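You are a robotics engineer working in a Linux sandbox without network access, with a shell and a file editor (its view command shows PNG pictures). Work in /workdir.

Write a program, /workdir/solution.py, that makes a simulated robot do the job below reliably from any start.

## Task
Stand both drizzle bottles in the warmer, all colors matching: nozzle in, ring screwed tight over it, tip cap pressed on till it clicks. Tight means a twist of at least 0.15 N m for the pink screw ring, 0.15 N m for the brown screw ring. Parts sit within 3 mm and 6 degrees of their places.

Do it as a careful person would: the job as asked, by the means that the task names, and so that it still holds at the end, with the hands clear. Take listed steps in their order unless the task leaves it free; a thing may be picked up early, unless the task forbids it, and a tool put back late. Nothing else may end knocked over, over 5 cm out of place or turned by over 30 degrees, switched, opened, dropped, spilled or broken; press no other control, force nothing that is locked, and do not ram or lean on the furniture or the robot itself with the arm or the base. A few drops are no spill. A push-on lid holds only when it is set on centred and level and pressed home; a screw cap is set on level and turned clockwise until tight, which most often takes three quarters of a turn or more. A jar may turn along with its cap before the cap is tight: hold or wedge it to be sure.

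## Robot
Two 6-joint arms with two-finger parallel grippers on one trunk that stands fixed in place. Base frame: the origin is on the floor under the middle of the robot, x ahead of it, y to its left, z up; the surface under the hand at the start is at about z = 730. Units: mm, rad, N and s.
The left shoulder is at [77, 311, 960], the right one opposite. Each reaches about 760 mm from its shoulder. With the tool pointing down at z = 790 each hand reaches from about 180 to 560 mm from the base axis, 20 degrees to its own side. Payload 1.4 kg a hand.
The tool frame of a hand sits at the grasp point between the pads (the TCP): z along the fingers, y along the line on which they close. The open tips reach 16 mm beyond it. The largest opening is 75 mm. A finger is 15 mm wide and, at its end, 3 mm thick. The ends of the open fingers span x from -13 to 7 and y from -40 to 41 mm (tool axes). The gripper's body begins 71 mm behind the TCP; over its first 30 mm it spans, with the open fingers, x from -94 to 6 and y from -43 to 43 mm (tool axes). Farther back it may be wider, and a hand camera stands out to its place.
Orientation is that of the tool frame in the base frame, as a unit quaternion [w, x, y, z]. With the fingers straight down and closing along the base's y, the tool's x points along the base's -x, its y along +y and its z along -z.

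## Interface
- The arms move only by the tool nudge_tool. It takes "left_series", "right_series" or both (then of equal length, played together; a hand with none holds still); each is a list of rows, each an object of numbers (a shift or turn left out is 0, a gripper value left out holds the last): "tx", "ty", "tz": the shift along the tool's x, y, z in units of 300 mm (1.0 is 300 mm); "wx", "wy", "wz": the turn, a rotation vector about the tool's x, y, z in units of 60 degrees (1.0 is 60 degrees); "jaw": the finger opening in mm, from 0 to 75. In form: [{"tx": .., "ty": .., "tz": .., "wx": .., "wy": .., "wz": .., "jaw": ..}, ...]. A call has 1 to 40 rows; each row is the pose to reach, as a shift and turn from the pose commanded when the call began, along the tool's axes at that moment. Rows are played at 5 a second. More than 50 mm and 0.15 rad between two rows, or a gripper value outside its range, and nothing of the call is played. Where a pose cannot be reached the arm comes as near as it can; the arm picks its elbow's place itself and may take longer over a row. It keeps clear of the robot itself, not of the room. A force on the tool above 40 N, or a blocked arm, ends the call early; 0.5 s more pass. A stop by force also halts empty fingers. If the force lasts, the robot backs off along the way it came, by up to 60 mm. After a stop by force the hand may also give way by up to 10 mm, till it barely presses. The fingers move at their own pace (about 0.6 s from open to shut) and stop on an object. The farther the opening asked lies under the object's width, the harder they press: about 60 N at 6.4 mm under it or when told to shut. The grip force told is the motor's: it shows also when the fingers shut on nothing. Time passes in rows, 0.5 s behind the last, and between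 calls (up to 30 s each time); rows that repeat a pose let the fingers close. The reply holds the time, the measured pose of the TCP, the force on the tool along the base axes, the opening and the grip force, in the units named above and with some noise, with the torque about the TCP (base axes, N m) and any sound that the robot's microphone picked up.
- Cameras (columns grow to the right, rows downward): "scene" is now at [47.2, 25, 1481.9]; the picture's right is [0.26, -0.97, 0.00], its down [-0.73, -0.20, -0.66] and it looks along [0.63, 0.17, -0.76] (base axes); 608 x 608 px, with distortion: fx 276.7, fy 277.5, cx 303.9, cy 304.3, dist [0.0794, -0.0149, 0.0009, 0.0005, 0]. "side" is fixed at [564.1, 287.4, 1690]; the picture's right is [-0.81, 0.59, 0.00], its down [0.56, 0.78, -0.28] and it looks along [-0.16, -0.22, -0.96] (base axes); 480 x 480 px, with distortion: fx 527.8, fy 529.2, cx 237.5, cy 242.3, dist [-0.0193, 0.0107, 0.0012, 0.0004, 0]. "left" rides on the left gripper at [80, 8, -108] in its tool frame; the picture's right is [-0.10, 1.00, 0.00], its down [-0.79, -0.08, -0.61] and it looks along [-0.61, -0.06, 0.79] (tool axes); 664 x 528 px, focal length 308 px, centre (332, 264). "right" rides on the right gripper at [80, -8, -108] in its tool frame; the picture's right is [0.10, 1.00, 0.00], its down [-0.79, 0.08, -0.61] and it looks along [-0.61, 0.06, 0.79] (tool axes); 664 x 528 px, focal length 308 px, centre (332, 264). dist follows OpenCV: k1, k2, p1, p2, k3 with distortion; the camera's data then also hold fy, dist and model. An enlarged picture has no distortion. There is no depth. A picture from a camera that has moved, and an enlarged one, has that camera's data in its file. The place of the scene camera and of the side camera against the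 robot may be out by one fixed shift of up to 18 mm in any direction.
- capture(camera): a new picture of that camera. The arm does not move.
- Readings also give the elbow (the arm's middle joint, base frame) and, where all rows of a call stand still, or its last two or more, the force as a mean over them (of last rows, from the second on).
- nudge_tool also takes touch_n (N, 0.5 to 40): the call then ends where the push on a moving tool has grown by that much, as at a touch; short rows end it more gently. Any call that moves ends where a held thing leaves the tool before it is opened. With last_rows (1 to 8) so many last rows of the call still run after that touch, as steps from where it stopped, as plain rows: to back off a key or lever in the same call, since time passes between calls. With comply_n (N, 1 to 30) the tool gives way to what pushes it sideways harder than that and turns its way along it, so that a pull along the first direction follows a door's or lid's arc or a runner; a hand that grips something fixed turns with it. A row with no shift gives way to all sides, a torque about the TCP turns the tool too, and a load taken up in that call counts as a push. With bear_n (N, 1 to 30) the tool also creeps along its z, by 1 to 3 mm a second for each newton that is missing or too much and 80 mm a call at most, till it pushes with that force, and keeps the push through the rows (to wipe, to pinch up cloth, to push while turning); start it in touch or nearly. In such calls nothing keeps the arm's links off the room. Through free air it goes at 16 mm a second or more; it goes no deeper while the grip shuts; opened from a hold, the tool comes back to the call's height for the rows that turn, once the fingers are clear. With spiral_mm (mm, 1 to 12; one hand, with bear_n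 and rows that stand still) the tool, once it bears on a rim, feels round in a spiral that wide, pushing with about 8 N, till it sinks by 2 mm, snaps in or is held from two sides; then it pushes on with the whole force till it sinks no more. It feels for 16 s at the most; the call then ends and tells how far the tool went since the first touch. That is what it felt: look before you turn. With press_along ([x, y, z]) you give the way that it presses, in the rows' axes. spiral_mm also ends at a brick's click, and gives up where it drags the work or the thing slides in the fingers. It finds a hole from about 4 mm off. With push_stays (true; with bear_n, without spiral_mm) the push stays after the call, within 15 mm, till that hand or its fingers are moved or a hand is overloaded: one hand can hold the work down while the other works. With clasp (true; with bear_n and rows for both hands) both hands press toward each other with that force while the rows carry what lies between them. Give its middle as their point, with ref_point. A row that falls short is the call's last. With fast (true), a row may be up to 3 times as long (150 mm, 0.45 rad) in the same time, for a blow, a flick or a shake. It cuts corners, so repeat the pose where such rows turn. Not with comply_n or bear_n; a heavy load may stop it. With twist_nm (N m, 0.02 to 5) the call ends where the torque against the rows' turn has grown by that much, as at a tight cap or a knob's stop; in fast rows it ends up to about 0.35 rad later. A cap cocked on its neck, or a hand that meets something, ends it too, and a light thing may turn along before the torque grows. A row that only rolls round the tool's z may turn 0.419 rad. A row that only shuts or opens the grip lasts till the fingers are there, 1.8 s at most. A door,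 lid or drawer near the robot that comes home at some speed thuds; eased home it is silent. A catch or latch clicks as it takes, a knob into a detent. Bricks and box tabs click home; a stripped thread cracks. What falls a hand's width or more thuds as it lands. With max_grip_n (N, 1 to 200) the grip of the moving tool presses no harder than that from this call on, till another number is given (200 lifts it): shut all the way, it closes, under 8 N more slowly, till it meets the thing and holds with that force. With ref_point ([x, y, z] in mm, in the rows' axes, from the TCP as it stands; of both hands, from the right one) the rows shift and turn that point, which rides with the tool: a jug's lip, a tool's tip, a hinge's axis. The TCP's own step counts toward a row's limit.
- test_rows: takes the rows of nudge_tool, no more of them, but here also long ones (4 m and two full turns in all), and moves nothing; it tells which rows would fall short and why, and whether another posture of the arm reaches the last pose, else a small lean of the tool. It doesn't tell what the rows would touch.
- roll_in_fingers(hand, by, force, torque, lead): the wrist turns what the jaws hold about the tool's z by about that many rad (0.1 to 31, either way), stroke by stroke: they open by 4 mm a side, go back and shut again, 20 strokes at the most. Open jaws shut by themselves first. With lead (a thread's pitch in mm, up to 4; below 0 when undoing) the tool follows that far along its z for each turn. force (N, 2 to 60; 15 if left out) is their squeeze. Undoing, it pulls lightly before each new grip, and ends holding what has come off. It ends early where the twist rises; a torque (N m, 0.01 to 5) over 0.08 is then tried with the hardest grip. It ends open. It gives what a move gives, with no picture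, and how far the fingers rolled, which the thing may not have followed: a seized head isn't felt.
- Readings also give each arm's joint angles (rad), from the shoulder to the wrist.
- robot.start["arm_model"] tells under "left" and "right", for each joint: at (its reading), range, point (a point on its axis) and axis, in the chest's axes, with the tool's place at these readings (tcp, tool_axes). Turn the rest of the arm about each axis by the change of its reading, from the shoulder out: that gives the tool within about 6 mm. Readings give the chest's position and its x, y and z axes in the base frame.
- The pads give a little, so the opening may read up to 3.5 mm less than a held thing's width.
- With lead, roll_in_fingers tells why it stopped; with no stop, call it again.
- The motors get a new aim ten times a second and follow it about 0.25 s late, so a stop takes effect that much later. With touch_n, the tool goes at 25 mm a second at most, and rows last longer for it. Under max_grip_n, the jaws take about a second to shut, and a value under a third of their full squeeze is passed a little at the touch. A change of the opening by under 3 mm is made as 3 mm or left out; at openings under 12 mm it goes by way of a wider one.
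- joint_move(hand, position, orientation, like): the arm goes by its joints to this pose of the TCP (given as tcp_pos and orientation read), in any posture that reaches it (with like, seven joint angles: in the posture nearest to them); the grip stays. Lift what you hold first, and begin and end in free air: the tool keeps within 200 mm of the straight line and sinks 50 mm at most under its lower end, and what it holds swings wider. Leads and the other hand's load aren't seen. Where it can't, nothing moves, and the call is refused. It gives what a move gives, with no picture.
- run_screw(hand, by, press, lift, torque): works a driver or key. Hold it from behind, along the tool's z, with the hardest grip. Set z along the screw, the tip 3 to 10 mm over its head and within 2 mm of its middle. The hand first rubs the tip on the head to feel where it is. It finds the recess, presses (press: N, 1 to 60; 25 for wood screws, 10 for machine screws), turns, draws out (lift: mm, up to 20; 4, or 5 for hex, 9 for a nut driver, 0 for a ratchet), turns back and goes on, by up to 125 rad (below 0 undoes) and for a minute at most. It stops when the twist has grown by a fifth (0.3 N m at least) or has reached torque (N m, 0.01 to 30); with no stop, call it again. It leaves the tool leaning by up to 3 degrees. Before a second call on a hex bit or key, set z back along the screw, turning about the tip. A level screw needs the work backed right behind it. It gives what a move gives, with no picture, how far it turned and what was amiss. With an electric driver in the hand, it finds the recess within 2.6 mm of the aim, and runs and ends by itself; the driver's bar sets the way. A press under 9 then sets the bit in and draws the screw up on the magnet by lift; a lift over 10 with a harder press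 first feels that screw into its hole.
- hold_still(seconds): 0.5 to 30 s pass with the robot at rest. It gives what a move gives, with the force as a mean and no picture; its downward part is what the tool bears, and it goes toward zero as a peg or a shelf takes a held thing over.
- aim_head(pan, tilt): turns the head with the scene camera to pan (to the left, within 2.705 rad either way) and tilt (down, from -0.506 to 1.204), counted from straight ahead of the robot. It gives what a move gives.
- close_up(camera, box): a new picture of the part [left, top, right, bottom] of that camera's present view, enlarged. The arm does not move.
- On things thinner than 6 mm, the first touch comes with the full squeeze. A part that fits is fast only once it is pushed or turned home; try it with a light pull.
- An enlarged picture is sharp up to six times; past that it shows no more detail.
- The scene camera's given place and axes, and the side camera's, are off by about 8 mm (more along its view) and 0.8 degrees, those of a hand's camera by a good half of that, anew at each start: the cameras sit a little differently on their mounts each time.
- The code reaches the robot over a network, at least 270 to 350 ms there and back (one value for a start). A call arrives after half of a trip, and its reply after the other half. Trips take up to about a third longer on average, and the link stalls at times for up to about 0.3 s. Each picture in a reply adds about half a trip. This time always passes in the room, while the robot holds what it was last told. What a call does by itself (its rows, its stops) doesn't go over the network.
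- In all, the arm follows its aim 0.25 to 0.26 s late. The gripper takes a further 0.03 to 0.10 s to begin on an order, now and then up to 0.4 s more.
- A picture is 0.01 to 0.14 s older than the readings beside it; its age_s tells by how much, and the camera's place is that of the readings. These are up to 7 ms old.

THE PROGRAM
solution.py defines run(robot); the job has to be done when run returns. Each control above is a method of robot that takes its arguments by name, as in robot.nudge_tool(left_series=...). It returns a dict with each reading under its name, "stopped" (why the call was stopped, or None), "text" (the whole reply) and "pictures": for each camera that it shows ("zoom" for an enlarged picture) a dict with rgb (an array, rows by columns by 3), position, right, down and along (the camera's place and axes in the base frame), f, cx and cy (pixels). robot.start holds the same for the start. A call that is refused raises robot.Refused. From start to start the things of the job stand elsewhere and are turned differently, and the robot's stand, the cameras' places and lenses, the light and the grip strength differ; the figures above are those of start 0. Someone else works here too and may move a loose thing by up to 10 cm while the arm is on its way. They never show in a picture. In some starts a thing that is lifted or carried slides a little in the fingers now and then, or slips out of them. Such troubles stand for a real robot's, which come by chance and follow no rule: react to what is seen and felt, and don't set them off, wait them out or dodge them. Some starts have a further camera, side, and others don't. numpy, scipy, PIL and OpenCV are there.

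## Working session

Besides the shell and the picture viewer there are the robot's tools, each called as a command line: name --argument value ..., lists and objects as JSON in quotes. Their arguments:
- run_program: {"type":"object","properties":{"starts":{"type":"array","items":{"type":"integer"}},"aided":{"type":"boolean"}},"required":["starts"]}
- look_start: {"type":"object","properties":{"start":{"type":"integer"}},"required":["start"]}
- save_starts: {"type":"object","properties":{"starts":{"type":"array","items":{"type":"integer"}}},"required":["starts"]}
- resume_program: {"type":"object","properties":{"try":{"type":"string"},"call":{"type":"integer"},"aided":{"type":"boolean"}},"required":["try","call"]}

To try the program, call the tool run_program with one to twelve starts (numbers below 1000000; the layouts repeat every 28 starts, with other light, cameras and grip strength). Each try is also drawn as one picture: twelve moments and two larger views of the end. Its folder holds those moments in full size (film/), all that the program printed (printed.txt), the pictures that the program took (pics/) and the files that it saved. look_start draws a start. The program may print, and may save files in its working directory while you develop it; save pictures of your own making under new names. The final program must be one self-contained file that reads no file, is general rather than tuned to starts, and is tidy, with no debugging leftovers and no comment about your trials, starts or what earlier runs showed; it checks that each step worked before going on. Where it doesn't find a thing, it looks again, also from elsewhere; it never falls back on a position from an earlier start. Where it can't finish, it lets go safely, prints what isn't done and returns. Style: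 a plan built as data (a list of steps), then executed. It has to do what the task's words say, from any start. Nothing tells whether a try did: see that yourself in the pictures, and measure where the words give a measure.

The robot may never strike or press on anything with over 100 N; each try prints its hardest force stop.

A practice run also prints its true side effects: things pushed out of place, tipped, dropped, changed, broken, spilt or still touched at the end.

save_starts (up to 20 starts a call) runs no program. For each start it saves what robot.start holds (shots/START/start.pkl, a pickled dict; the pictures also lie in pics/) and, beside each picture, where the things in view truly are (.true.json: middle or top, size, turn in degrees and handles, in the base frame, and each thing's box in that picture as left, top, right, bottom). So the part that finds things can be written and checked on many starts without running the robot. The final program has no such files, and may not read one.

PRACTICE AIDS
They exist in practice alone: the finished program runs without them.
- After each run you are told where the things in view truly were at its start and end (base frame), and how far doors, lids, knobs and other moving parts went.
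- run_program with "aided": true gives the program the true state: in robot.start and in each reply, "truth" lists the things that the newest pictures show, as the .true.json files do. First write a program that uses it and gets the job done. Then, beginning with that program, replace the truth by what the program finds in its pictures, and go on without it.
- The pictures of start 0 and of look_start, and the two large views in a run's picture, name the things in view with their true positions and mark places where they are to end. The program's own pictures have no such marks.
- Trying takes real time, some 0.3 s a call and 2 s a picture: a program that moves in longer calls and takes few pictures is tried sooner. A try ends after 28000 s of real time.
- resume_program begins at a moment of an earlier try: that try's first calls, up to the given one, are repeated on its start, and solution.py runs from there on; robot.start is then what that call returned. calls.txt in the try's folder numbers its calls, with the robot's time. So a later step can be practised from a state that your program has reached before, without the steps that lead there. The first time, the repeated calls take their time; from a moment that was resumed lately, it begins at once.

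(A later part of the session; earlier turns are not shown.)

```bash
cd /workdir && wc -l src/*.py dev/*.py solution.py && cat src/1_geometry.py src/2_shapes.py
```

```text
    89 src/1_geometry.py
   176 src/2_shapes.py
   192 src/3_vision.py
   338 src/4_arm.py
   211 src/5_job.py
     4 dev/build.py
     5 dev/ed.py
    20 dev/fing.py
    44 dev/fing2.py
    40 dev/kin.py
    25 dev/kin0.py
    45 dev/lib.py
  1004 dev/main.py
    16 dev/mont.py
    55 dev/parts.py
    21 dev/r2.py
    34 dev/shape.py
    47 dev/spy.py
    12 dev/t.py
    14 dev/t2.py
    31 dev/t3.py
    21 dev/tab.py
    89 dev/vis.py
    37 dev/w2.py
    25 dev/wfit.py
    52 solution.py
  2647 total
"""Stand two drizzle bottles in their warmer and fit nozzle, screw ring and tip cap to each.

Things are found by colour with the head camera and then measured with the hand cameras, by
fitting their known outlines to the edges in enlarged pictures. Lengths are in mm, angles in
rad, and a pose is a 4 x 4 matrix. The plan is at the end of the file.
"""
from collections import namedtuple
from dataclasses import dataclass

import cv2
import numpy as np
from numpy.linalg import inv, norm
from scipy.ndimage import gaussian_filter1d
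from scipy.spatial.transform import Rotation

TABLE_Z = 730.0
COLOURS = ("pink", "brown")
X, Y, Z = np.eye(3)
DEG = np.pi / 180


class Setback(Exception):
    """An action did not work out; the step it belongs to may be tried again."""


# ---------------------------------------------------------------------------- geometry

def unit(v):
    return v / np.maximum(norm(v, axis=-1, keepdims=True), 1e-12)


def turn(vector):
    return cv2.Rodrigues(np.asarray(vector, float))[0]


def turn_vector(matrix):
    return Rotation.from_matrix(matrix).as_rotvec()


def frame(rotation=np.eye(3), position=(0, 0, 0)):
    pose = np.eye(4)
    pose[:3, :3], pose[:3, 3] = rotation, position
    return pose


def apply(pose, points):
    return np.asarray(points, float) @ pose[:3, :3].T + pose[:3, 3]


def moved(pose, shift):
    return frame(position=shift) @ pose


def turned(pose, vector, about):
    rotation = turn(vector)
    return frame(rotation, about - rotation @ about) @ pose


def stepped(pose, step, about):
    return moved(turned(pose, step[3:], about), step[:3])


def step_between(start, end, point):
    """The shift of a point that rides on a pose, and the turn, from start to end."""
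    return np.r_[apply(end, point) - apply(start, point), turn_vector(end[:3, :3] @ start[:3, :3].T)]


def turn_onto(a, b):
    axis = np.cross(a, b)
    return unit(axis) * np.arctan2(norm(axis), a @ b)


def heading(vector):
    return np.arctan2(vector[1], vector[0])


def wrapped(angle, period=2 * np.pi):
    return (angle + period / 2) % period - period / 2


def lean(pose):
    return np.arccos(np.clip(pose[2, 2], -1, 1))


def levelled(pose, point):
    """The pose stood upright about one of its points."""
    return turned(pose, turn_onto(pose[:3, 2], Z), apply(pose, point))


# ---------------------------------------------------------------------------- shapes
# An edge sample is a row of six numbers: a point and the edge's direction there. Every shape has
# its origin in the middle of its foot.

def line(a, b, count, margin=0.04):
    a, b = np.array(a, float), np.array(b, float)
    share = margin + (1 - 2 * margin) * (np.arange(count) + 0.5) / count
    return np.c_[a + share[:, None] * (b - a), np.tile(unit(b - a), (count, 1))]


def loop(corners, count):
    return np.vstack([line(corner, corners[i - 1], count) for i, corner in enumerate(corners)])


def oblong(half_x, half_y, z, x=0.0):
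    return np.array([(x + a * half_x, b * half_y, z) for a, b in ((1, 1), (-1, 1), (-1, -1), (1, -1))])


def circle(radius, z, count):
    angle = np.arange(count) * 2 * np.pi / count
    cos, sin = np.cos(angle), np.sin(angle)
    return np.c_[radius * cos, radius * sin, np.full(count, z), -sin, cos, np.zeros(count)]


def box_gap(points, middle, half):
    beyond = abs(points - middle) - half
    return norm(np.maximum(beyond, 0), axis=-1) + np.minimum(beyond.max(-1), 0)


class Lathe:
    """A round part. Outline and bore are (radius, height) from the foot up; rims show as edges."""
    weight = 0.05

    def __init__(self, outline, rims, bore=((0, 0), (0, 1)), smooth=True):
        self.outline, self.bore, self.smooth = np.array(outline, float), np.array(bore, float), smooth
        self.rims = np.vstack([circle(r, z, 12 + int(3 * r)) for r, z in rims])
        self.radius, self.height = self.outline.max(0)
        self.middle = Z * self.height * 0.45
        self.pieces = [np.vstack([circle(*a, 24), circle(*b, 24)])[:, :3]
                       for a, b in zip(outline, outline[1:]) if b[1] > a[1]]
        self.heights = np.linspace(outline[0][1], self.height, 30)

    @staticmethod
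    def radius_at(profile, z):
        return np.interp(z, profile[:, 1] + 1e-4 * np.arange(len(profile)), profile[:, 0], -1, -1)

    def edges(self, eye):
        found = [self.rims]
        for (r0, z0), (r1, z1) in zip(self.outline, self.outline[1:]):
            if self.smooth and z1 - z0 > 1.2:
                graze = (r0 + (r0 - r1) / (z1 - z0) * (z0 - eye[2])) / np.hypot(eye[0], eye[1])
                for side in (1, -1) if abs(graze) < 1 else ():
                    out = turn(Z * (heading(eye) + side * np.arccos(graze)))[:, 0]
                    found.append(line(r0 * out + z0 * Z, r1 * out + z1 * Z, int(z1 - z0) + 1, 0.1))
        return np.vstack(found)

    def inside(self, points):
        r, z = np.hypot(points[..., 0], points[..., 1]), points[..., 2]
        return (r < self.radius_at(self.outline, z) - 0.05) & (r > self.radius_at(self.bore, z) + 0.05)

    def gap(self, points):
        r, z = np.hypot(points[:, :1], points[:, 1:2]), points[:, 2:]
        radii = np.interp(self.heights, self.outline[:, 1], self.outline[:, 0])
        return np.hypot(np.maximum(r - radii, 0), z - self.heights).min(1)


class Bottle:
    """A square body with rounded edges under a round shoulder and neck."""
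    half, shoulder, rounding, height, radius = 24.0, 86.0, 5.3, 108.0, 32.0
    middle, weight = Z * 75, 2.3

    def __init__(self):
        self.neck = Lathe([(21.55, 86), (15, 93), (15, 97), (15.5, 98), (15.5, 106), (15, 106.5), (15, 108)],
                          [(15, 108), (12.4, 108), (15, 93)], [(12.4, 98), (12.4, 108.1)])
        core = self.half - self.rounding
        low, high = oblong(core, core, self.rounding), oblong(core, core, self.shoulder - self.rounding)
        self.spine = np.vstack([loop(low, 16), loop(high, 16)] + [line(a, b, 30) for a, b in zip(low, high)])
        ball = self.rounding * unit(np.mgrid[-1:2, -1:2, -1:2].reshape(3, -1).T.astype(float))
        self.pieces = [(np.vstack([low, high])[:, None] + ball).reshape(-1, 3)] + self.neck.pieces

    def body_gap(self, points):
        half = np.array([self.half, self.half, self.shoulder / 2])
        return box_gap(points, Z * self.shoulder / 2, half - self.rounding) - self.rounding

    def edges(self, eye):
        point, along = self.spine[:, :3], self.spine[:, 3:]
        sight = eye - point
        sight -= (sight * along).sum(1, keepdims=True) * along
        graze = self.rounding / norm(sight, axis=1, keepdims=True)
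        across = np.cross(along, unit(sight)) * np.sqrt(np.maximum(1 - graze ** 2, 0))
        body = np.vstack([np.c_[point + self.rounding * (side * across + graze * unit(sight)), along]
                          for side in (1, -1)])
        behind = body[:, None, :3] - np.arange(1, 9)[:, None] * unit(eye - body[:, :3])[:, None]
        return np.vstack([body[(self.body_gap(behind) > -0.15).all(1)], self.neck.edges(eye)])

    def inside(self, points):
        return (self.body_gap(points) < -0.15) | self.neck.inside(points)

    def gap(self, points):
        return np.minimum(self.body_gap(points), self.neck.gap(points))


class Warmer:
    """A block with two chamfered square pockets and, on both long sides, a label by each."""
    half_x, half_y, height, radius = 81.0, 36.0, 45.0, 89.0
    pocket_x, mouth, pocket, chamfer_z, floor = 45.0, 27.7, 24.7, 40.0, 8.0
    middle = Z * 45

    def __init__(self):
        top = oblong(self.half_x, self.half_y, self.height)
        self.pieces = [np.vstack([top, top * (1, 1, 0)])]
        self.labels = {(end, side): np.array([(end * self.pocket_x + x, side * 37.2, z) for x, z in
                                              ((-19.2, 13.5), (19.2, 13.5), (19.2, 36.4), (-19.2, 36.4))])
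                       for end in (1, -1) for side in (1, -1)}
        lines = [loop(label, 8) for label in self.labels.values()]
        for end in (1, -1):
            x = end * self.pocket_x
            lines += [line(top[0] * (1, end, 1), top[1] * (1, end, 1), 40, 0.01),
                      line(top[0] * (end, 1, 1), top[3] * (end, 1, 1), 14, 0.14),
                      loop(oblong(self.mouth, self.mouth, self.height, x), 12),
                      loop(oblong(self.pocket, self.pocket, self.chamfer_z, x), 8),
                      loop(oblong(self.pocket, self.pocket, self.floor, x), 6)]
        self.lines = np.vstack(lines)

    def edges(self, eye):
        return self.lines

    def inside(self, points):
        off = np.maximum(abs(abs(points[..., 0]) - self.pocket_x), abs(points[..., 1]))
        wall = np.interp(points[..., 2], (self.chamfer_z, self.height), (self.pocket, self.mouth))
        return (self.gap(points) < -0.05) & ((off > wall + 0.05) | (points[..., 2] < self.floor - 0.05))

    def gap(self, points):
        return box_gap(points, Z * self.height / 2, (self.half_x, self.half_y, self.height / 2))


SHAPES = {
    "warmer": Warmer(),
    "bottle": Bottle(),
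    "nozzle": Lathe([(9.3, 0), (10.8, 1.75), (10.8, 7.1), (15, 7.1), (15, 9.65), (9, 9.65), (9, 21.1),
                     (5.43, 27.3), (2.5, 43.3)],
                    [(9.3, 0), (10.8, 1.75), (15, 7.1), (15, 9.65), (9, 9.65), (2.5, 43.3)]),
    "ring": Lathe([(19.5, 0), (19.5, 16)], [(19.5, 0), (19.5, 16), (9.7, 16), (16.5, 0)],
                  [(16.5, -0.1), (16.5, 13), (9.7, 13), (9.7, 16.1)], smooth=False),
    "cap": Lathe([(9.5, 0), (9.5, 20.1), (8, 21.6)], [(9.5, 0), (9.5, 20.1), (8, 21.6)]),
}


@dataclass(eq=False)
class Thing:
    kind: str
    colour: str
    pose: np.ndarray = None     # None while its place is not known
    home: bool = False          # whether it is where the job wants it

    @property
    def shape(self):
        return SHAPES[self.kind]

    @property
    def middle(self):
        return apply(self.pose, self.shape.middle)

    @property
    def points(self):
        return apply(self.pose, np.vstack(self.shape.pieces))

    @property
    def foot_z(self):
        """About how high it stands: on the table, on a tray or in a pocket of the warmer."""
        return TABLE_Z + (0 if self.kind == "warmer" else Warmer.floor if self.home else 3)

    def __str__(self):
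        return f"{self.colour} {self.kind}"
```

```bash
cd /workdir && cat src/3_vision.py
```

```text
# ---------------------------------------------------------------------------- vision

Fit = namedtuple("Fit", "pose quality count weight")
CONTRASTS = np.array([[1 / 3, 1 / 3, 1 / 3], [1.2, -1.2, 0], [0.4, 0.4, -0.8]], np.float32)
RAY_STEPS = np.r_[0.3:5:0.4, 5:30:1.0, 30:130:2.5]


def soft_step(value, edge, width):
    return np.clip(0.5 + (value - edge) / (2 * width), 0, 1)


class View:
    """A picture without distortion and the pose of the camera that took it."""

    def __init__(self, picture, pose=None, table_tint=(0, 0)):
        self.image = cv2.GaussianBlur(picture["rgb"].astype(np.float32), (0, 0), 0.8)
        self.focal, self.centre = picture["f"], np.array([picture["cx"], picture["cy"]]) - 0.5
        if pose is None:
            u, _, v = np.linalg.svd(np.c_[picture["right"], picture["down"], picture["along"]])
            pose = frame(u @ v, picture["position"])
        self.pose, self.eye = pose, pose[:3, 3]
        self.size = np.array(self.image.shape[1::-1])
        self.open = np.ones(self.image.shape[:2], np.uint8)
        light = np.log(cv2.GaussianBlur(self.image, (0, 0), 1.0) + 6)
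        self.tint = light[..., [0, 2]] - light[..., [1]] - np.float32(table_tint)

    def local(self, points):
        return (np.asarray(points, float) - self.eye) @ self.pose[:3, :3]

    def pixels(self, points):
        local = self.local(points)
        return local[..., :2] / np.maximum(local[..., 2:], 5) * self.focal + self.centre

    def scale(self, point):
        """Pixels to a millimetre at that point."""
        return self.focal / max(self.local(point)[2], 5)

    def at_height(self, pixel, z):
        ray = self.pose[:3, :3] @ np.r_[(pixel - self.centre) / self.focal, 1]
        return self.eye + ray * (z - self.eye[2]) / min(ray[2], -0.05)

    def silhouette(self, pieces, pose, corner=(0, 0), zoom=1.0, size=None):
        mask = np.zeros((self.size if size is None else size)[::-1], np.uint8)
        for piece in pieces:
            pixels = (self.pixels(apply(pose, piece)) - corner) * zoom
            hull = cv2.convexHull(np.rint(np.clip(pixels, -2e4, 2e4) * 8).astype(np.int32))
            cv2.fillConvexPoly(mask, hull, 1, shift=3)
        return mask

    def hide(self, pieces, pose, margin=5):
        self.open &= 1 - cv2.dilate(self.silhouette(pieces, pose), np.ones((2 * margin + 1,) * 2, np.uint8))

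    def colour(self, name):
        """How much each pixel has this colour, judged by its tint against the table's."""
        red, blue = self.tint[..., 0], self.tint[..., 1]
        pink = soft_step(red + blue, 0.42, 0.08) * soft_step(blue, 0.05, 0.04)
        brown = soft_step(red - blue, 0.42, 0.1) * (1 - soft_step(blue, 0.05, 0.04))
        cream = soft_step(red, 0.06, 0.04) * (1 - pink - brown) * soft_step(self.image[..., 1], 45, 15)
        return {"pink": pink, "brown": brown, "cream": cream, "table": 1 - soft_step(red, 0.09, 0.03)}[name]

    def share(self, name, pieces, pose):
        """The share of the unhidden part of a silhouette that has this colour, and that part's share."""
        whole = self.silhouette(pieces, pose)
        seen = (whole & self.open) > 0
        return (self.colour(name)[seen].mean(), seen.sum() / whole.sum()) if seen.any() else (0.0, 0.0)

    def profiles(self, edges, reach):
        """Edge strength across each edge sample that is in view: those samples, normals, strengths."""
        pixel = self.pixels(edges[:, :3])
        shown = ((pixel > 4) & (pixel < self.size - 5)).all(1) & (self.local(edges[:, :3])[:, 2] > 10)
        shown[shown] = self.open[tuple(pixel[shown, ::-1].astype(int).T)] > 0
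        edges, pixel = edges[shown], pixel[shown]
        if len(edges) < 12:
            return None
        along = unit(self.pixels(edges[:, :3] + 0.05 * edges[:, 3:]) - pixel + 1e-9)
        normal = along[:, ::-1] * (1, -1)
        across = pixel[:, None] + np.arange(-reach - 1, reach + 2)[:, None] * normal[:, None]
        rgb = sum(cv2.remap(self.image, (across + k * along[:, None]).astype(np.float32), None,
                            cv2.INTER_LINEAR, borderMode=cv2.BORDER_REPLICATE) for k in (-2, 0, 2)) / 3
        light = gaussian_filter1d(rgb.mean(2), 4, axis=1, mode="nearest")[:, 1:-1]
        return edges[:, :3], normal, norm((rgb[:, 2:] - rgb[:, :-2]) @ CONTRASTS.T, axis=2) / (light + 25)

    def slopes(self, points, normal, about):
        """How far edge samples move along their normals for a step of their shape."""
        local = self.local(points)
        by_shift = np.c_[normal / local[:, 2:], -(normal * local[:, :2]).sum(1) / local[:, 2] ** 2]
        by_shift = self.focal * by_shift @ self.pose[:3, :3].T
        return np.c_[by_shift, np.cross(points - about, by_shift)]


def visible_edges(view, shape, pose, others):
    """The shape's edge samples, in its own frame, that neither it nor the other things cover."""
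    edges = shape.edges(apply(inv(pose), view.eye))
    points = apply(pose, edges[:, :3])
    rays = points[:, None] + RAY_STEPS[:, None] * unit(view.eye - points)[:, None]
    covered = shape.inside(apply(inv(pose), rays)).any(1)
    for other in others:
        if norm(rays[::7, ::5] - other.middle, axis=2).min() < other.shape.radius + other.shape.height:
            covered |= other.shape.inside(apply(inv(other.pose), rays)).any(1)
    return edges[~covered]


def placed(pose, edges):
    return np.c_[apply(pose, edges[:, :3]), edges[:, 3:] @ pose[:3, :3].T]


def search_edges(view, edges_at, pose, middle, spread):
    """A coarse pose, from many trial steps within the spread scored by the edges they land on."""
    random, spread = np.random.default_rng(0), np.array(spread, float)
    for _ in range(5):
        about, edges = apply(pose, middle), placed(pose, edges_at(pose))
        seen = view.profiles(edges, 1)
        if seen is None:
            break
        slopes = view.slopes(*seen[:2], about)
        blur = np.sqrt(np.mean(slopes ** 2 @ spread ** 2))
        reach = int(min(3 * blur + 4, 200))
        strength = view.profiles(edges, reach)[2]
        strength = np.maximum(strength - gaussian_filter1d(strength, 6, axis=1), 0)
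        strength = gaussian_filter1d(strength / (strength + 0.03), max(blur / 8, 0.8), axis=1)
        steps = np.vstack([np.zeros(6), random.normal(size=(3000, 6)) * spread])
        for scatter in (0.3, 0.18, 0.1, 0.06):
            landed = np.clip(np.rint(steps @ slopes.T).astype(int) + reach, 0, 2 * reach)
            score = strength[np.arange(len(slopes)), landed].mean(1)
            best = steps[np.argsort(-score * np.exp(-0.01 * ((steps / spread) ** 2).sum(1)))[:30]]
            steps = np.vstack([best, np.repeat(best, 40, 0) + random.normal(size=(1200, 6)) * spread * scatter])
        pose, spread = stepped(pose, best[0], about), spread * 0.4
        if blur < 4:
            break
    return pose


def nearest_peaks(strength, tolerance):
    """For each profile, the offset and strength of a strong edge near its middle."""
    offsets = np.arange(strength.shape[1] - 2) - (strength.shape[1] // 2 - 1)
    inner, rows = strength[:, 1:-1], np.arange(len(strength))
    peak = (inner >= strength[:, :-2]) & (inner >= strength[:, 2:])
    best = (peak * np.sqrt(inner) * np.exp(-0.5 * (offsets / tolerance) ** 2)).argmax(1)
    before, top, after = (strength[rows, best + k] for k in range(3))
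    fraction = np.clip(0.5 * (before - after) / np.minimum(before - 2 * top + after, -1e-9), -0.5, 0.5)
    return offsets[best] + fraction, top * peak[rows, best]


def fit_edges(view, edges_at, guess, middle, spread):
    """The pose near the guess at which the edges lie best on those of the picture.

    Its quality is the share of edge samples that found an edge, in the direction where that is least.
    """
    pose, prior = search_edges(view, edges_at, guess, middle, spread), 0.1 / np.square(spread)
    for tolerance in (4, 3, 2, 1.5, 1.5, 1.2):
        about = apply(pose, middle)
        seen = view.profiles(placed(pose, edges_at(pose)), int(3 * tolerance) + 2)
        if seen is None:
            return Fit(guess, 0.0, 0, np.zeros((6, 6)))
        slopes = view.slopes(*seen[:2], about)
        offset, strength = nearest_peaks(seen[2], tolerance)
        pull, step = prior * step_between(pose, guess, middle), np.zeros(6)
        for _ in range(6):
            trust = strength ** 2 / (strength ** 2 + 0.04 ** 2)
            trust /= (1 + ((offset - slopes @ step) / (0.5 * tolerance)) ** 2) ** 2
            weight = (slopes * trust[:, None]).T @ slopes
            step = np.linalg.solve(weight + np.diag(prior), slopes.T @ (trust * offset) + pull)
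        pose = stepped(pose, step, about)
    matched = (abs(offset - slopes @ step) < 1.3) & (strength > 0.025)
    normal = seen[1]
    shares = np.linalg.eigvals(np.linalg.solve(normal.T @ normal + np.eye(2), normal[matched].T @ normal[matched]))
    return Fit(pose, shares.real.min(), len(matched), weight)


def match_colour(view, thing, colour_map, pose, reach):
    """Slide the thing's silhouette over a colour map: its score and pose where it fits best."""
    shape, middle = thing.shape, apply(pose, thing.shape.middle)
    outline = view.pixels(apply(pose, np.vstack(shape.pieces)))
    zoom = min(1.0, 44 / np.ptp(outline, axis=0).max())
    slack = int(reach * view.scale(middle) * zoom) + 1
    corner, size = outline.min(0) - 7 / zoom, (np.ptp(outline, axis=0) * zoom + 15).astype(int)
    whole = view.silhouette(shape.pieces, pose, corner, zoom, size)
    face = view.silhouette([shape.pieces[0][:4]], pose, corner, zoom, size) if thing.kind == "warmer" else whole
    band = cv2.dilate(whole, cv2.getStructuringElement(cv2.MORPH_ELLIPSE, (11, 11))) - whole
    window = np.float32([[zoom, 0, slack - corner[0] * zoom], [0, zoom, slack - corner[1] * zoom]])
    coloured, shown = (cv2.warpAffine(layer, window, tuple(map(int, size + 2 * slack)))
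                       for layer in (colour_map * view.open, np.float32(view.open)))

    def mean(mask):
        hits, count = (cv2.matchTemplate(layer, np.float32(mask), cv2.TM_CCORR) for layer in (coloured, shown))
        return hits / np.maximum(count, 0.5 * mask.sum() + 1)

    _, score, _, best = cv2.minMaxLoc(mean(face) - mean(band))
    pixel = view.pixels(middle) + (np.array(best) - slack) / zoom
    return score, moved(pose, view.at_height(pixel, middle[2]) - middle)
```

```bash
cd /workdir && cat src/4_arm.py
```

```text
# ---------------------------------------------------------------------------- arms

LOWEST = np.array([-2.583, -1.536, 0.45, -1.536, 0.035, -2.059])
HIGHEST = np.array([3.019, 2.059, 3.054, 1.536, 3.107, 2.059])
STIFFNESS = np.array([80, 80, 80, 10, 10, 10]) * 1000.0     # N mm per rad
LEAD = np.array([[-4, -16, -10, -8, -8, -6], [3, 11, 8, 4, 8, 6]]) / 1000     # friction, going down and up
UPPER_ARM, FOREARM, WRIST, HAND = 264.0, np.array([245.0, 0, 60]), 74.0, np.array([166.3, 0, -44])
TOOL_AXES = turn(Y * np.pi / 2)
PINCH = np.array([-0.5, 0, 16])     # the middle between the finger tips, in the tool frame

# One finger's corners, y counted outward from its pad: three on the near side, three on the far.
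FINGER = np.array([[5.08, 2.8, 15.15], [5.35, 7.57, -12.48], [5.44, 27.52, -60.27],
                   [3.95, 0.45, 15.95], [-7.43, -0.53, 11.82], [-51.22, 2.24, -36.83]])
FINGER_EDGES = np.vstack([line(FINGER[0], FINGER[1], 10, 0.12), line(FINGER[1], FINGER[2], 26, 0.1)[:22],
                          line(FINGER[3], FINGER[4], 5, 0.2), line(FINGER[4], FINGER[5], 26, 0.1),
                          line(FINGER[3], FINGER[0], 3, 0.25)])
FINGER_HULL = np.vstack([FINGER, [[5, 0, -62], [-51, 28, -62]]])
FINGER_POINTS = np.vstack([FINGER_EDGES[::3, :3], FINGER, line(FINGER[3], FINGER_HULL[6], 8)[:, :3]])
PALM = np.vstack([oblong(50, 70, -62, -44), oblong(50, 70, -95, -44)])
BODY_POINTS = np.vstack([loop(oblong(50, 45, -66, -44), 6)[:, :3], line((10, 0, -80), (70, 0, -110), 5)[:, :3],
                         line((100, -26, -92), (100, 26, -92), 4)[:, :3],
                         line((115, -26, -112), (115, 26, -112), 4)[:, :3]])


def both_fingers(rows, jaw):
    """Points or edge samples of one finger, set out for both at this opening."""
    rows = rows + np.eye(rows.shape[1])[1] * jaw / 2
    return [rows, rows * np.resize([1, -1, 1], rows.shape[1])]


def pinch_pose(point, yaw, tilt):
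    """The tool with its finger tips round a point, pointing down and by the tilt toward the yaw."""
    rotation = turn(Z * yaw) @ turn(-Y * tilt) @ np.diag([-1.0, 1, -1])
    return frame(rotation, point - rotation @ PINCH)


class Link:
    """The robot with its newest readings."""

    def __init__(self, robot):
        self.robot, self.readings = robot, robot.start

    def call(self, control, **arguments):
        try:
            reply = getattr(self.robot, control)(**arguments)
        except self.robot.Refused as refusal:
            raise Setback(f"{control} was refused: {refusal}") from None
        if "left_tcp_pos" in reply:
            self.readings = reply
        return reply

    def enlarged(self, camera, view, points, margin):
        """A new enlarged picture of where the points lie in that camera's whole view."""
        pixels = view.pixels(points)
        middle = (pixels.min(0) + pixels.max(0)) / 2
        extent = np.ptp(pixels, axis=0) + 2 * margin * view.scale(np.mean(points, 0))
        half = view.size * np.clip((extent / view.size).max(), 1 / 6, 1) / 2
        middle = np.clip(middle, half, view.size - half)
        box = [int(round(v)) for v in np.r_[middle - half, middle + half]]
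        return self.call("close_up", camera=camera, box=box)["pictures"]["zoom"]


class Arm:
    """One arm with its hand camera.

    The joints are soft, stick, and read a little off. The arm learns those offsets from level
    things that it sees, and aims each joint ahead of its goal by what its friction holds back.
    """

    def __init__(self, link, side):
        self.link, self.side, self.sign = link, side, 1 if side == "left" else -1
        self.base = np.array([60.0, 300 * self.sign, 0]) + np.round(link.readings["chest position"])
        self.offsets, self.doubt = np.zeros(6), np.diag(np.full(6, 0.03 ** 2))
        self.sightings = []
        self.lead = LEAD
        self.held, self.grip = None, None
        self.aim, self.anchored = self.joints, False
        along, right = unit(np.array([-0.6092, -0.0597 * self.sign, 0.7908])), X * -0.0975 * self.sign + Y * 0.9952
        down = unit(np.cross(along, right))
        self.mount = frame(np.c_[np.cross(down, along), down, along], (79.8, 7.9 * self.sign, -107.5))
        self.lens = View(link.readings["pictures"][side])
        self.table_tint = np.median(self.lens.tint[20:200, 200:460], axis=(0, 1))

    # ---- kinematics

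    def chain(self, joints):
        """The tool's pose, and each joint's axis and a point on it."""
        rotation, position, axes, points = np.eye(3), self.base, [], []
        for axis, angle, link in zip((-self.sign * Z, Y, Y, Y, self.sign * Z, -self.sign * X),
                                     joints - np.array([0, 0, 1, 0, 1, 0]) * np.pi / 2,
                                     (20 * X, UPPER_ARM * Z, FOREARM, WRIST * X, 0 * X, HAND)):
            axes.append(rotation @ axis)
            points.append(position)
            rotation = rotation @ turn(axis * angle)
            position = position + rotation @ link
        return frame(rotation @ TOOL_AXES, position), np.array(axes), np.array(points)

    def forward(self, joints):
        return self.chain(joints)[0]

    def jacobian(self, joints, point):
        _, axes, points = self.chain(joints)
        return np.c_[np.cross(axes, point - points), axes].T

    def inverse(self, pose):
        """The joint angles for a pose, or None beyond the arm's length."""
        hand = pose[:3, :3] @ TOOL_AXES.T
        wrist = pose[:3, 3] - hand @ HAND - self.base
        swing = heading(wrist)
        hand = turn(-Z * swing) @ hand
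        pitch, yaw = np.arctan2(-hand[2, 0], hand[0, 0]), np.arcsin(np.clip(hand[1, 0], -1, 1))
        roll = np.arctan2(*((turn(Y * pitch) @ turn(Z * yaw)).T @ hand)[[2, 1], 1])
        out, up = norm(wrist[:2]) - 20 - WRIST * np.cos(pitch), wrist[2] + WRIST * np.sin(pitch)
        forearm = norm(FOREARM)
        bend = (out ** 2 + up ** 2 - UPPER_ARM ** 2 - forearm ** 2) / (2 * UPPER_ARM * forearm)
        if abs(bend) > 1:
            return None
        bend = np.arccos(bend)
        shoulder = np.arctan2(out, up) - np.arctan2(forearm * np.sin(bend), UPPER_ARM + forearm * np.cos(bend))
        elbow = bend + np.arctan2(FOREARM[2], FOREARM[0])
        return np.array([-self.sign * swing, shoulder, elbow, pitch - shoulder - elbow + np.pi / 2,
                         np.pi / 2 + self.sign * yaw, -self.sign * roll])

    def margin(self, pose):
        """How far the joints stay from their limits at a pose; below zero if it is out of reach."""
        joints = self.inverse(pose)
        if joints is None:
            return -1.0
        return min((joints - self.offsets - LOWEST).min(), (HIGHEST - joints + self.offsets).min())

    def outward(self, point):
        return heading(point - self.base)

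    # ---- readings

    def reading(self, name):
        return np.array(self.link.readings[f"{self.side}_{name}"], float)

    @property
    def joints(self):
        """The joint readings, sharpened by the finer reading of the tool's position."""
        joints = self.reading("joint angles")[[0, 1, 3, 4, 5, 6]]
        position = self.forward(joints)[:3, 3]
        return joints + np.linalg.pinv(self.jacobian(joints, position)[:3]) @ (self.reading("tcp_pos") - position)

    @property
    def tool(self):
        return self.forward(self.joints + self.offsets)

    @property
    def jaw(self):
        return float(self.reading("opening"))

    @property
    def push(self):
        """The force with which the tool presses down."""
        return self.reading("mean force" if f"{self.side}_mean force" in self.link.readings else "ft_force")[2]

    # ---- camera

    def look(self, points, margin):
        """An enlarged view of the points."""
        self.lens.pose = self.tool @ self.mount
        self.lens.eye = self.lens.pose[:3, 3]
        return View(self.link.enlarged(self.side, self.lens, points, margin), self.lens.pose, self.table_tint)

    def hide_hand(self, view):
        view.hide(both_fingers(FINGER_HULL, self.jaw) + [PALM], self.tool)
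        if self.held:
            view.hide(self.held.shape.pieces, self.tool @ self.grip)

    def find_mount(self, spread):
        """Learn how the camera sits on the hand from the outline of the fingers."""
        edges, tool = np.vstack(both_fingers(FINGER_EDGES, self.jaw)), self.tool
        view = self.look(apply(tool, edges[:, :3]), 6)
        fit = fit_edges(view, lambda pose: edges, tool, self.mount[:3, 3], [spread] * 3 + [0.3 * DEG] * 3)
        if fit.quality < 0.6:
            raise Setback(f"the {self.side} camera does not show its fingers clearly")
        self.mount = inv(fit.pose) @ view.pose

    def learn(self, thing, fit):
        """Improve the joint offsets by one more sight of a thing that stands level; return its pose."""
        middle = thing.shape.middle
        noise = np.diag(np.square([0.8, 0.8, 0.8, 0.3 * DEG, 0.3 * DEG, 0.3 * DEG]))
        weight = inv(4 * inv(fit.weight + 1e-4 * np.eye(6)) + noise)
        if isinstance(thing.shape, Lathe):
            weight[5], weight[:, 5] = 0, 0
        on_tool = inv(self.tool) @ fit.pose
        earlier = next((group for known, _, group in self.sightings[::-1] if known is thing), None)
        if earlier:
            before = self.forward(earlier[-1][0] + self.offsets) @ earlier[-1][1]
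            change = self.jacobian(self.joints, apply(fit.pose, middle)) - self.jacobian(earlier[-1][0], apply(before, middle))
            allowed = 2.5 + 3 * np.sqrt(np.trace(change[:3] @ self.doubt @ change[:3].T))
            if norm(step_between(before, fit.pose, middle)[:3]) > allowed:
                earlier = None
        if not earlier:
            earlier = []
            self.sightings.append((thing, thing.foot_z, earlier))
        earlier.append((self.joints, on_tool, weight))
        for _ in range(2):
            self.solve_offsets()
        return self.tool @ on_tool

    def solve_offsets(self):
        """One least-squares step on the offsets; where each sighted thing stood is left free."""
        total, pull = np.eye(6) / 0.03 ** 2, -self.offsets / 0.03 ** 2
        free = np.eye(6)[:, [0, 1, 2, 5]]
        for thing, foot_z, group in self.sightings:
            middle = thing.shape.middle
            level = levelled(self.forward(group[0][0] + self.offsets) @ group[0][1], middle)
            normal, gradient = 1e-9 * np.eye(10), np.zeros(10)
            normal[8, 8], gradient[8] = 1 / 3 ** 2, (foot_z - level[2, 3]) / 3 ** 2
            for joints, on_tool, weight in group:
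                pose = self.forward(joints + self.offsets) @ on_tool
                slopes = np.c_[self.jacobian(joints + self.offsets, apply(pose, middle)), -free]
                error = step_between(pose, level, middle)
                if isinstance(thing.shape, Lathe):
                    error[3:] = turn_onto(pose[:3, 2], Z)
                trust = weight / (1 + error[3:5] @ weight[3:5, 3:5] @ error[3:5] / 9 * (len(self.sightings) > 2))
                normal += slopes.T @ trust @ slopes
                gradient += slopes.T @ trust @ error
            coupling = normal[:6, 6:] @ inv(normal[6:, 6:])
            total += normal[:6, :6] - coupling @ normal[6:, :6]
            pull += gradient[:6] - coupling @ gradient[6:]
        self.doubt = inv(total)
        self.offsets = self.offsets + self.doubt @ pull

    def forget(self, thing):
        """Keep earlier sights of a thing apart from later ones, as it is about to be moved."""
        self.sightings = [(Thing(known.kind, known.colour) if known is thing else known, *rest)
                          for known, *rest in self.sightings]

    @property
    def level_doubt(self):
        slopes = self.jacobian(self.joints, self.tool[:3, 3])[3:5]
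        return np.sqrt(np.trace(slopes @ self.doubt @ slopes.T)) + 0.6 * DEG

    # ---- motion

    def anchor(self):
        """In free air: make the commanded pose known again by commanding one outright."""
        self.aim = self.joints + self.lead.mean(0) + self.bend(self.joints, None)
        pose = self.forward(self.aim)
        self.link.call("joint_move", hand=self.side, position=pose[:3, 3].tolist(),
                       orientation=np.roll(Rotation.from_matrix(pose[:3, :3]).as_quat(), 1).tolist())
        self.anchored = True

    def play(self, aims, jaw=None, **options):
        """Command joint aims, one a row. Returns the robot's reply to the last call."""
        for first in range(0, len(aims), 40):
            start, rows = self.forward(self.aim), []
            poses = [self.forward(aim) for aim in aims[first:first + 40]]
            for pose in poses:
                step = inv(start) @ pose
                values = np.r_[step[:3, 3] / 300, turn_vector(step[:3, :3]) / (60 * DEG)]
                rows.append(dict(zip(("tx", "ty", "tz", "wx", "wy", "wz"), values.tolist())))
                if jaw is not None:
                    rows[-1]["jaw"] = float(jaw)
            reply = self.link.call("nudge_tool", **{f"{self.side}_series": rows}, **options)
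            if reply["stopped"]:
                self.aim, self.anchored = self.aim_after_stop([self.aim, *aims[first:first + 40]]), False
                break
            self.aim = aims[first + len(poses) - 1]
        if self.held:
            self.held.pose = self.tool @ self.grip
        return reply

    def aim_after_stop(self, aims):
        """A stop leaves the command on its path, where that is nearest to the tool."""
        path = np.vstack([np.linspace(a, b, 8) for a, b in zip(aims, aims[1:])])
        here = self.forward(self.joints)
        return min(path, key=lambda aim: norm(step_between(here, self.forward(aim), 0 * Z) * np.repeat([1, 20], 3)))

    def follow(self, poses, force=None, rest=2, jaw=None, **options):
        """Move through close-set poses; with a force, press that hard at the finger tips as well."""
        joints, aims = self.joints, []
        lead = np.clip(self.aim - joints - self.bend(joints, None), *self.lead)
        for pose in poses:
            goal = self.inverse(pose)
            if goal is None:
                raise Setback(f"a pose is out of the {self.side} arm's reach")
            goal = goal - self.offsets
            way = goal - joints
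            lead = np.clip(lead + 10 * way * (abs(way) > 0.0012), *self.lead)
            aims.append(np.clip(goal + lead + self.bend(goal, force), LOWEST + 0.01, HIGHEST - 0.01))
            joints = goal
        reply = self.play(self.spaced(aims) + aims[-1:] * rest, jaw, **options)
        if self.anchored and force is None and rest:
            miss = np.clip(joints - self.joints, -0.005, 0.005)
            driven = lead == self.lead
            self.lead = np.clip(self.lead + np.where(driven, 0.4, 0.15 * driven.any(0)) * miss, LEAD - 0.01, LEAD + 0.01)
        return reply

    def bend(self, joints, force):
        """How far the joints give under the held thing's weight and a force at the finger tips."""
        tool, torque = self.forward(joints), np.zeros(6)
        if self.held:
            middle = apply(tool @ self.grip, Z * self.held.shape.height * 0.4)
            torque += self.jacobian(joints, middle)[2] * self.held.shape.weight
        if force is not None:
            torque += force @ self.jacobian(joints, apply(tool, PINCH))[:3]
        return torque / STIFFNESS

    def spaced(self, aims):
        """The aims with more put between those that lie too far apart for one row."""
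        rows = [self.aim]
        for aim in aims:
            step = step_between(self.forward(rows[-1]), self.forward(aim), 0 * Z)
            count = int(max(norm(step[:3]) / 40, norm(step[3:]) / 0.13)) + 1
            rows += list(np.linspace(rows[-1], aim, count + 1)[1:])
        return rows[1:]

    def move(self, goal, pace=8.0, **options):
        """Go straight to a pose, at so many millimetres a row."""
        return self.follow(straight(self.tool, goal, pace)[1:], **options)

    def settle(self, goal, point=PINCH, within=1.1):
        """Correct the pose until a point on the tool is where the goal has it."""
        for _ in range(3):
            if norm(step_between(self.tool, goal, point)[:3] * (1, 1, 0.6)) < within:
                break
            self.move(goal)

    def relax(self):
        """Stay put, and push no more in any direction."""
        return self.play(self.spaced([self.joints + self.lead.mean(0)]))

    def set_jaw(self, jaw, force=200):
        return self.play([self.aim] * 3, jaw, max_grip_n=force)


def straight(start, end, pace):
    """Poses from start to end, both included, with the finger tips on a straight line."""
    step = step_between(start, end, PINCH)
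    count = int(max(norm(step[:3]), 250 * norm(step[3:])) / pace) + 1
    return [stepped(start, step * share, apply(start, PINCH)) for share in np.linspace(0, 1, count + 1)]
```

```bash
cd /workdir && cat src/5_job.py
```

```text
# ---------------------------------------------------------------------------- the job

Hold = namedtuple("Hold", "width height jaw force turns")
HOLDS = {"bottle": Hold(48.0, 58.0, 68, 30, 4), "nozzle": Hold(18.0, 11.8, 36, 25, 36),
         "ring": Hold(39.0, 2.2, 54, 40, 36), "cap": Hold(19.0, 5.0, 36, 30, 36)}
TILTS = np.arange(10, 46, 5) * DEG
NOZZLE_SEAT, RING_SEAT, CAP_SEAT = 100.9, -3.35, 23.5
TILES = [(x, y) for x in (500, 300) for y in (150, -130, 420)]


def grip_for(kind, tilt):
    """Where an upright thing sits in the tool frame when it is taken with this tilt."""
    return inv(pinch_pose(Z * (HOLDS[kind].height + 5 * np.sin(tilt)), 0, tilt))


class Job:
    def __init__(self, robot):
        self.link = Link(robot)
        self.left, self.right = Arm(self.link, "left"), Arm(self.link, "right")
        self.warmer = Thing("warmer", "cream")
        self.parts = {(kind, colour): Thing(kind, colour) for kind in HOLDS for colour in COLOURS}
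        self.things = [self.warmer, *self.parts.values()]

    def others(self, *but):
        return [thing for thing in self.things if thing.pose is not None and thing not in but]

    # ---- seeing

    def fit(self, view, thing, guess, shift, tilt, yaw=None, others=None):
        others = self.others(thing) if others is None else others
        yaw = 1e-4 if isinstance(thing.shape, Lathe) else tilt if yaw is None else yaw
        return fit_edges(view, lambda pose: visible_edges(view, thing.shape, pose, others),
                         guess, thing.shape.middle, [shift] * 3 + [tilt, tilt, yaw])

    def sight(self, arm, thing, reach=5):
        """Measure a standing thing with a hand camera; False if it is not within reach of its place."""
        guess = thing.pose
        if reach > 5:
            view = arm.look(thing.points, reach)
            arm.hide_hand(view)
            score, guess = match_colour(view, thing, view.colour(thing.colour), guess, reach)
            if score < 0.3:
                return False
        view = arm.look(apply(guess, np.vstack(thing.shape.pieces)), 8)
        arm.hide_hand(view)
        doubt = arm.level_doubt
        fit = self.fit(view, thing, guess, 2.5 + 100 * doubt, doubt, doubt + DEG, self.others(thing, arm.held))
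        if fit.quality < 0.55:
            return False
        thing.pose = levelled(arm.learn(thing, fit), thing.shape.middle)
        self.view = view
        return True

    def sight_seated(self, arm, thing, shift=2.0):
        view = arm.look(thing.points, 7)
        arm.hide_hand(view)
        fit = self.fit(view, thing, thing.pose, shift, 2 * DEG, others=self.others(thing, arm.held))
        if fit.quality < 0.5:
            return False
        thing.pose = fit.pose
        return True

    def sight_held(self, arm):
        """Measure how the held thing sits in the fingers."""
        thing = arm.held
        thing.pose = arm.tool @ arm.grip
        view = arm.look(thing.points, 7)
        view.hide([PALM], arm.tool)
        fit = self.fit(view, thing, thing.pose, 2.0, 2.5 * DEG, others=[])
        if fit.quality < 0.5:
            raise Setback(f"the {thing} is not seen in the hand")
        arm.grip, thing.pose = inv(arm.tool) @ fit.pose, fit.pose

    # ---- choosing poses and paths

    def clearance(self, arm, poses, jaw, *but):
        """The least gap between the hand at these poses, with what it holds, and everything else."""
        hand = [*both_fingers(FINGER_POINTS, jaw), BODY_POINTS]
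        if arm.held and arm.held not in but:
            hand.append(apply(arm.grip, np.vstack(arm.held.shape.pieces)[::3]))
        points = np.vstack([apply(pose, np.vstack(hand)) for pose in poses])
        gaps = [min(apply(pose, BODY_POINTS)[:, 2].min() for pose in poses) - TABLE_Z]
        for thing in self.others(arm.held, *but):
            local = apply(inv(thing.pose), points)
            local = local[(norm(local[:, :2], axis=1) < thing.shape.radius + 40) & (local[:, 2] < thing.shape.height + 40)]
            gaps += [thing.shape.gap(local).min()] if len(local) else []
        return min(gaps)

    def ease(self, arm, tool, jaw, lift, *but):
        """How comfortably the hand works at a pose and comes down to it; below zero if it cannot."""
        margin = min(arm.margin(tool), arm.margin(moved(tool, Z * lift)))
        if margin < 0.05:
            return -1.0
        gap = self.clearance(arm, [tool], jaw, *but)
        if gap < 3:
            return -1.0
        askew = abs(wrapped(heading(-tool[:3, 0]) - arm.outward(tool[:3, 3])))
        return 3 + min(margin, 0.2) * 5 + min(gap, 18) / 10 - 0.5 * askew - 0.7 * abs(lean(tool) - 160 * DEG)

    def best_tool(self, arm, thing, pose, grip, lift, *but):
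        """The easiest tool pose, and its ease, for having the thing at this pose in this grip."""
        hold = HOLDS[thing.kind]
        tools = [pose @ frame(turn(Z * 2 * np.pi * k / hold.turns)) @ inv(grip) for k in range(hold.turns)]
        return max(((self.ease(arm, tool, hold.jaw, lift, thing, *but), tool) for tool in tools), key=lambda o: o[0])

    @staticmethod
    def raised(arm, pose, height):
        """The pose with the finger tips lifted to a height, leaning outward as far as that needs."""
        tips = apply(pose, PINCH)
        pose, tips = moved(pose, Z * max(height - tips[2], 0)), np.r_[tips[:2], max(height, tips[2])]
        across = np.cross(turn(Z * arm.outward(tips))[:, 0], Z)
        leaning = (turned(pose, across * extra * DEG, tips) for extra in range(0, 40, 2))
        return next((option for option in leaning if arm.margin(option) > 0.05), None)

    def travel(self, arm, goal, jaw=None):
        """Go up as far as needed, across and down to a pose in free air."""
        if not arm.anchored:
            arm.anchor()
        start = arm.tool
        lowest = max(apply(pose, PINCH)[2] for pose in (start, goal))
        for height in lowest + np.arange(0, 240, 12):
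            up, over = self.raised(arm, start, height), self.raised(arm, goal, height)
            if up is None or over is None:
                continue
            first, last = arm.inverse(up), arm.inverse(over)
            shares = (1 - np.cos(np.linspace(0, np.pi, 2 + len(straight(up, over, 26))))) / 2
            across = [arm.forward(first + (last - first) * share) for share in shares]
            if self.clearance(arm, across, max(arm.jaw, jaw or 0)) > 18:
                path = straight(start, up, 20)[1:-1] + across + straight(over, goal, 15)[1:]
                return arm.follow(path, rest=3, jaw=jaw)
        raise Setback(f"the {arm.side} arm finds no free way")

    def park(self, arm):
        point = arm.base * (1, 1, 0) + (190, 40 + 60 * arm.sign, 965)
        self.travel(arm, pinch_pose(point, arm.outward(point), 0))

    def view_from(self, arm, thing, askew=0.0):
        """Bring the hand camera where it has the whole thing in free view."""
        yaw = arm.outward(thing.middle) + askew
        point = thing.middle - 60 * turn(Z * yaw)[:, 0]
        self.travel(arm, self.raised(arm, pinch_pose(point, yaw, 22 * DEG), TABLE_Z + 175), jaw=None if arm.held else 75)

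    # ---- handling

    def pick(self, arm, thing, tilt):
        hold, grip = HOLDS[thing.kind], grip_for(thing.kind, tilt)
        lift = max(thing.shape.height, 45) - hold.height + 25
        for reach in (30, 5):
            ease, tool = self.best_tool(arm, thing, thing.pose, grip, 25)
            if ease < 0:
                raise Setback(f"the {arm.side} hand cannot get at the {thing}")
            self.travel(arm, self.raised(arm, tool, apply(tool, PINCH)[2] + lift + 15 * (reach > 5)), jaw=hold.jaw)
            if not self.sight(arm, thing, reach):
                raise Setback(f"the {thing} is not where it was")
        tool = self.best_tool(arm, thing, thing.pose, grip, 25)[1]
        arm.move(moved(tool, Z * 25))
        arm.move(moved(tool, Z * 4), pace=5, touch_n=8)
        on_thing = inv(thing.pose) @ tool
        if not self.sight(arm, thing):
            raise Setback(f"the {thing} is not between the fingers")
        tool = thing.pose @ on_thing
        arm.settle(tool)
        arm.set_jaw(0, hold.force)
        if abs(arm.jaw - hold.width) > 4:
            raise Setback(f"the fingers missed the {thing}")
        for each in (self.left, self.right):
            each.forget(thing)
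        arm.held, arm.grip = thing, inv(arm.tool) @ thing.pose
        arm.move(moved(tool, Z * 20), pace=5)
        self.sight_held(arm)

    def release(self, arm):
        thing = arm.held
        arm.relax()
        arm.set_jaw(HOLDS[thing.kind].jaw)
        arm.held = None
        return thing

    def withdraw(self, arm, thing):
        tips = apply(arm.tool, PINCH)[2]
        arm.move(self.raised(arm, arm.tool, tips + 20), pace=6, rest=0)
        arm.move(self.raised(arm, arm.tool, max(thing.points[:, 2].max() + 15, tips + 25)))

    def aligned(self, arm, seat):
        """The tool pose nearest to the present one that has the held thing on a seat."""
        now = levelled(arm.tool @ arm.grip, 0 * Z)
        yaw = heading((inv(seat) @ now)[:3, 0])
        if arm.held.kind == "bottle":
            yaw -= wrapped(yaw, np.pi / 2)
        return seat @ frame(turn(Z * yaw)) @ inv(arm.grip)

    def seat(self, thing):
        if thing.kind == "bottle":
            end = 1 if thing.colour == COLOURS[0] else -1
            return self.warmer.pose @ frame(position=(end * Warmer.pocket_x, 0, Warmer.floor))
        bottle, nozzle = self.parts["bottle", thing.colour], self.parts["nozzle", thing.colour]
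        if thing.kind == "nozzle":
            return moved(bottle.pose, Z * NOZZLE_SEAT)
        return moved(levelled(nozzle.pose, Z * (10 if thing.kind == "ring" else 35)), Z * (RING_SEAT if thing.kind == "ring" else CAP_SEAT))

    def read_labels(self, view):
        """How strongly the view says that the first colour's label is at the warmer's +x end."""
        eye, vote = apply(inv(self.warmer.pose), view.eye), 0.0
        for (end, side), label in self.warmer.shape.labels.items():
            if side * eye[1] > 60:
                core = label.mean(0) + 0.7 * (label - label.mean(0))
                mask = (view.silhouette([core], self.warmer.pose) & view.open) > 0
                vote += end * np.median(view.tint[mask, 1]) if mask.sum() > 20 else 0
        return vote
```

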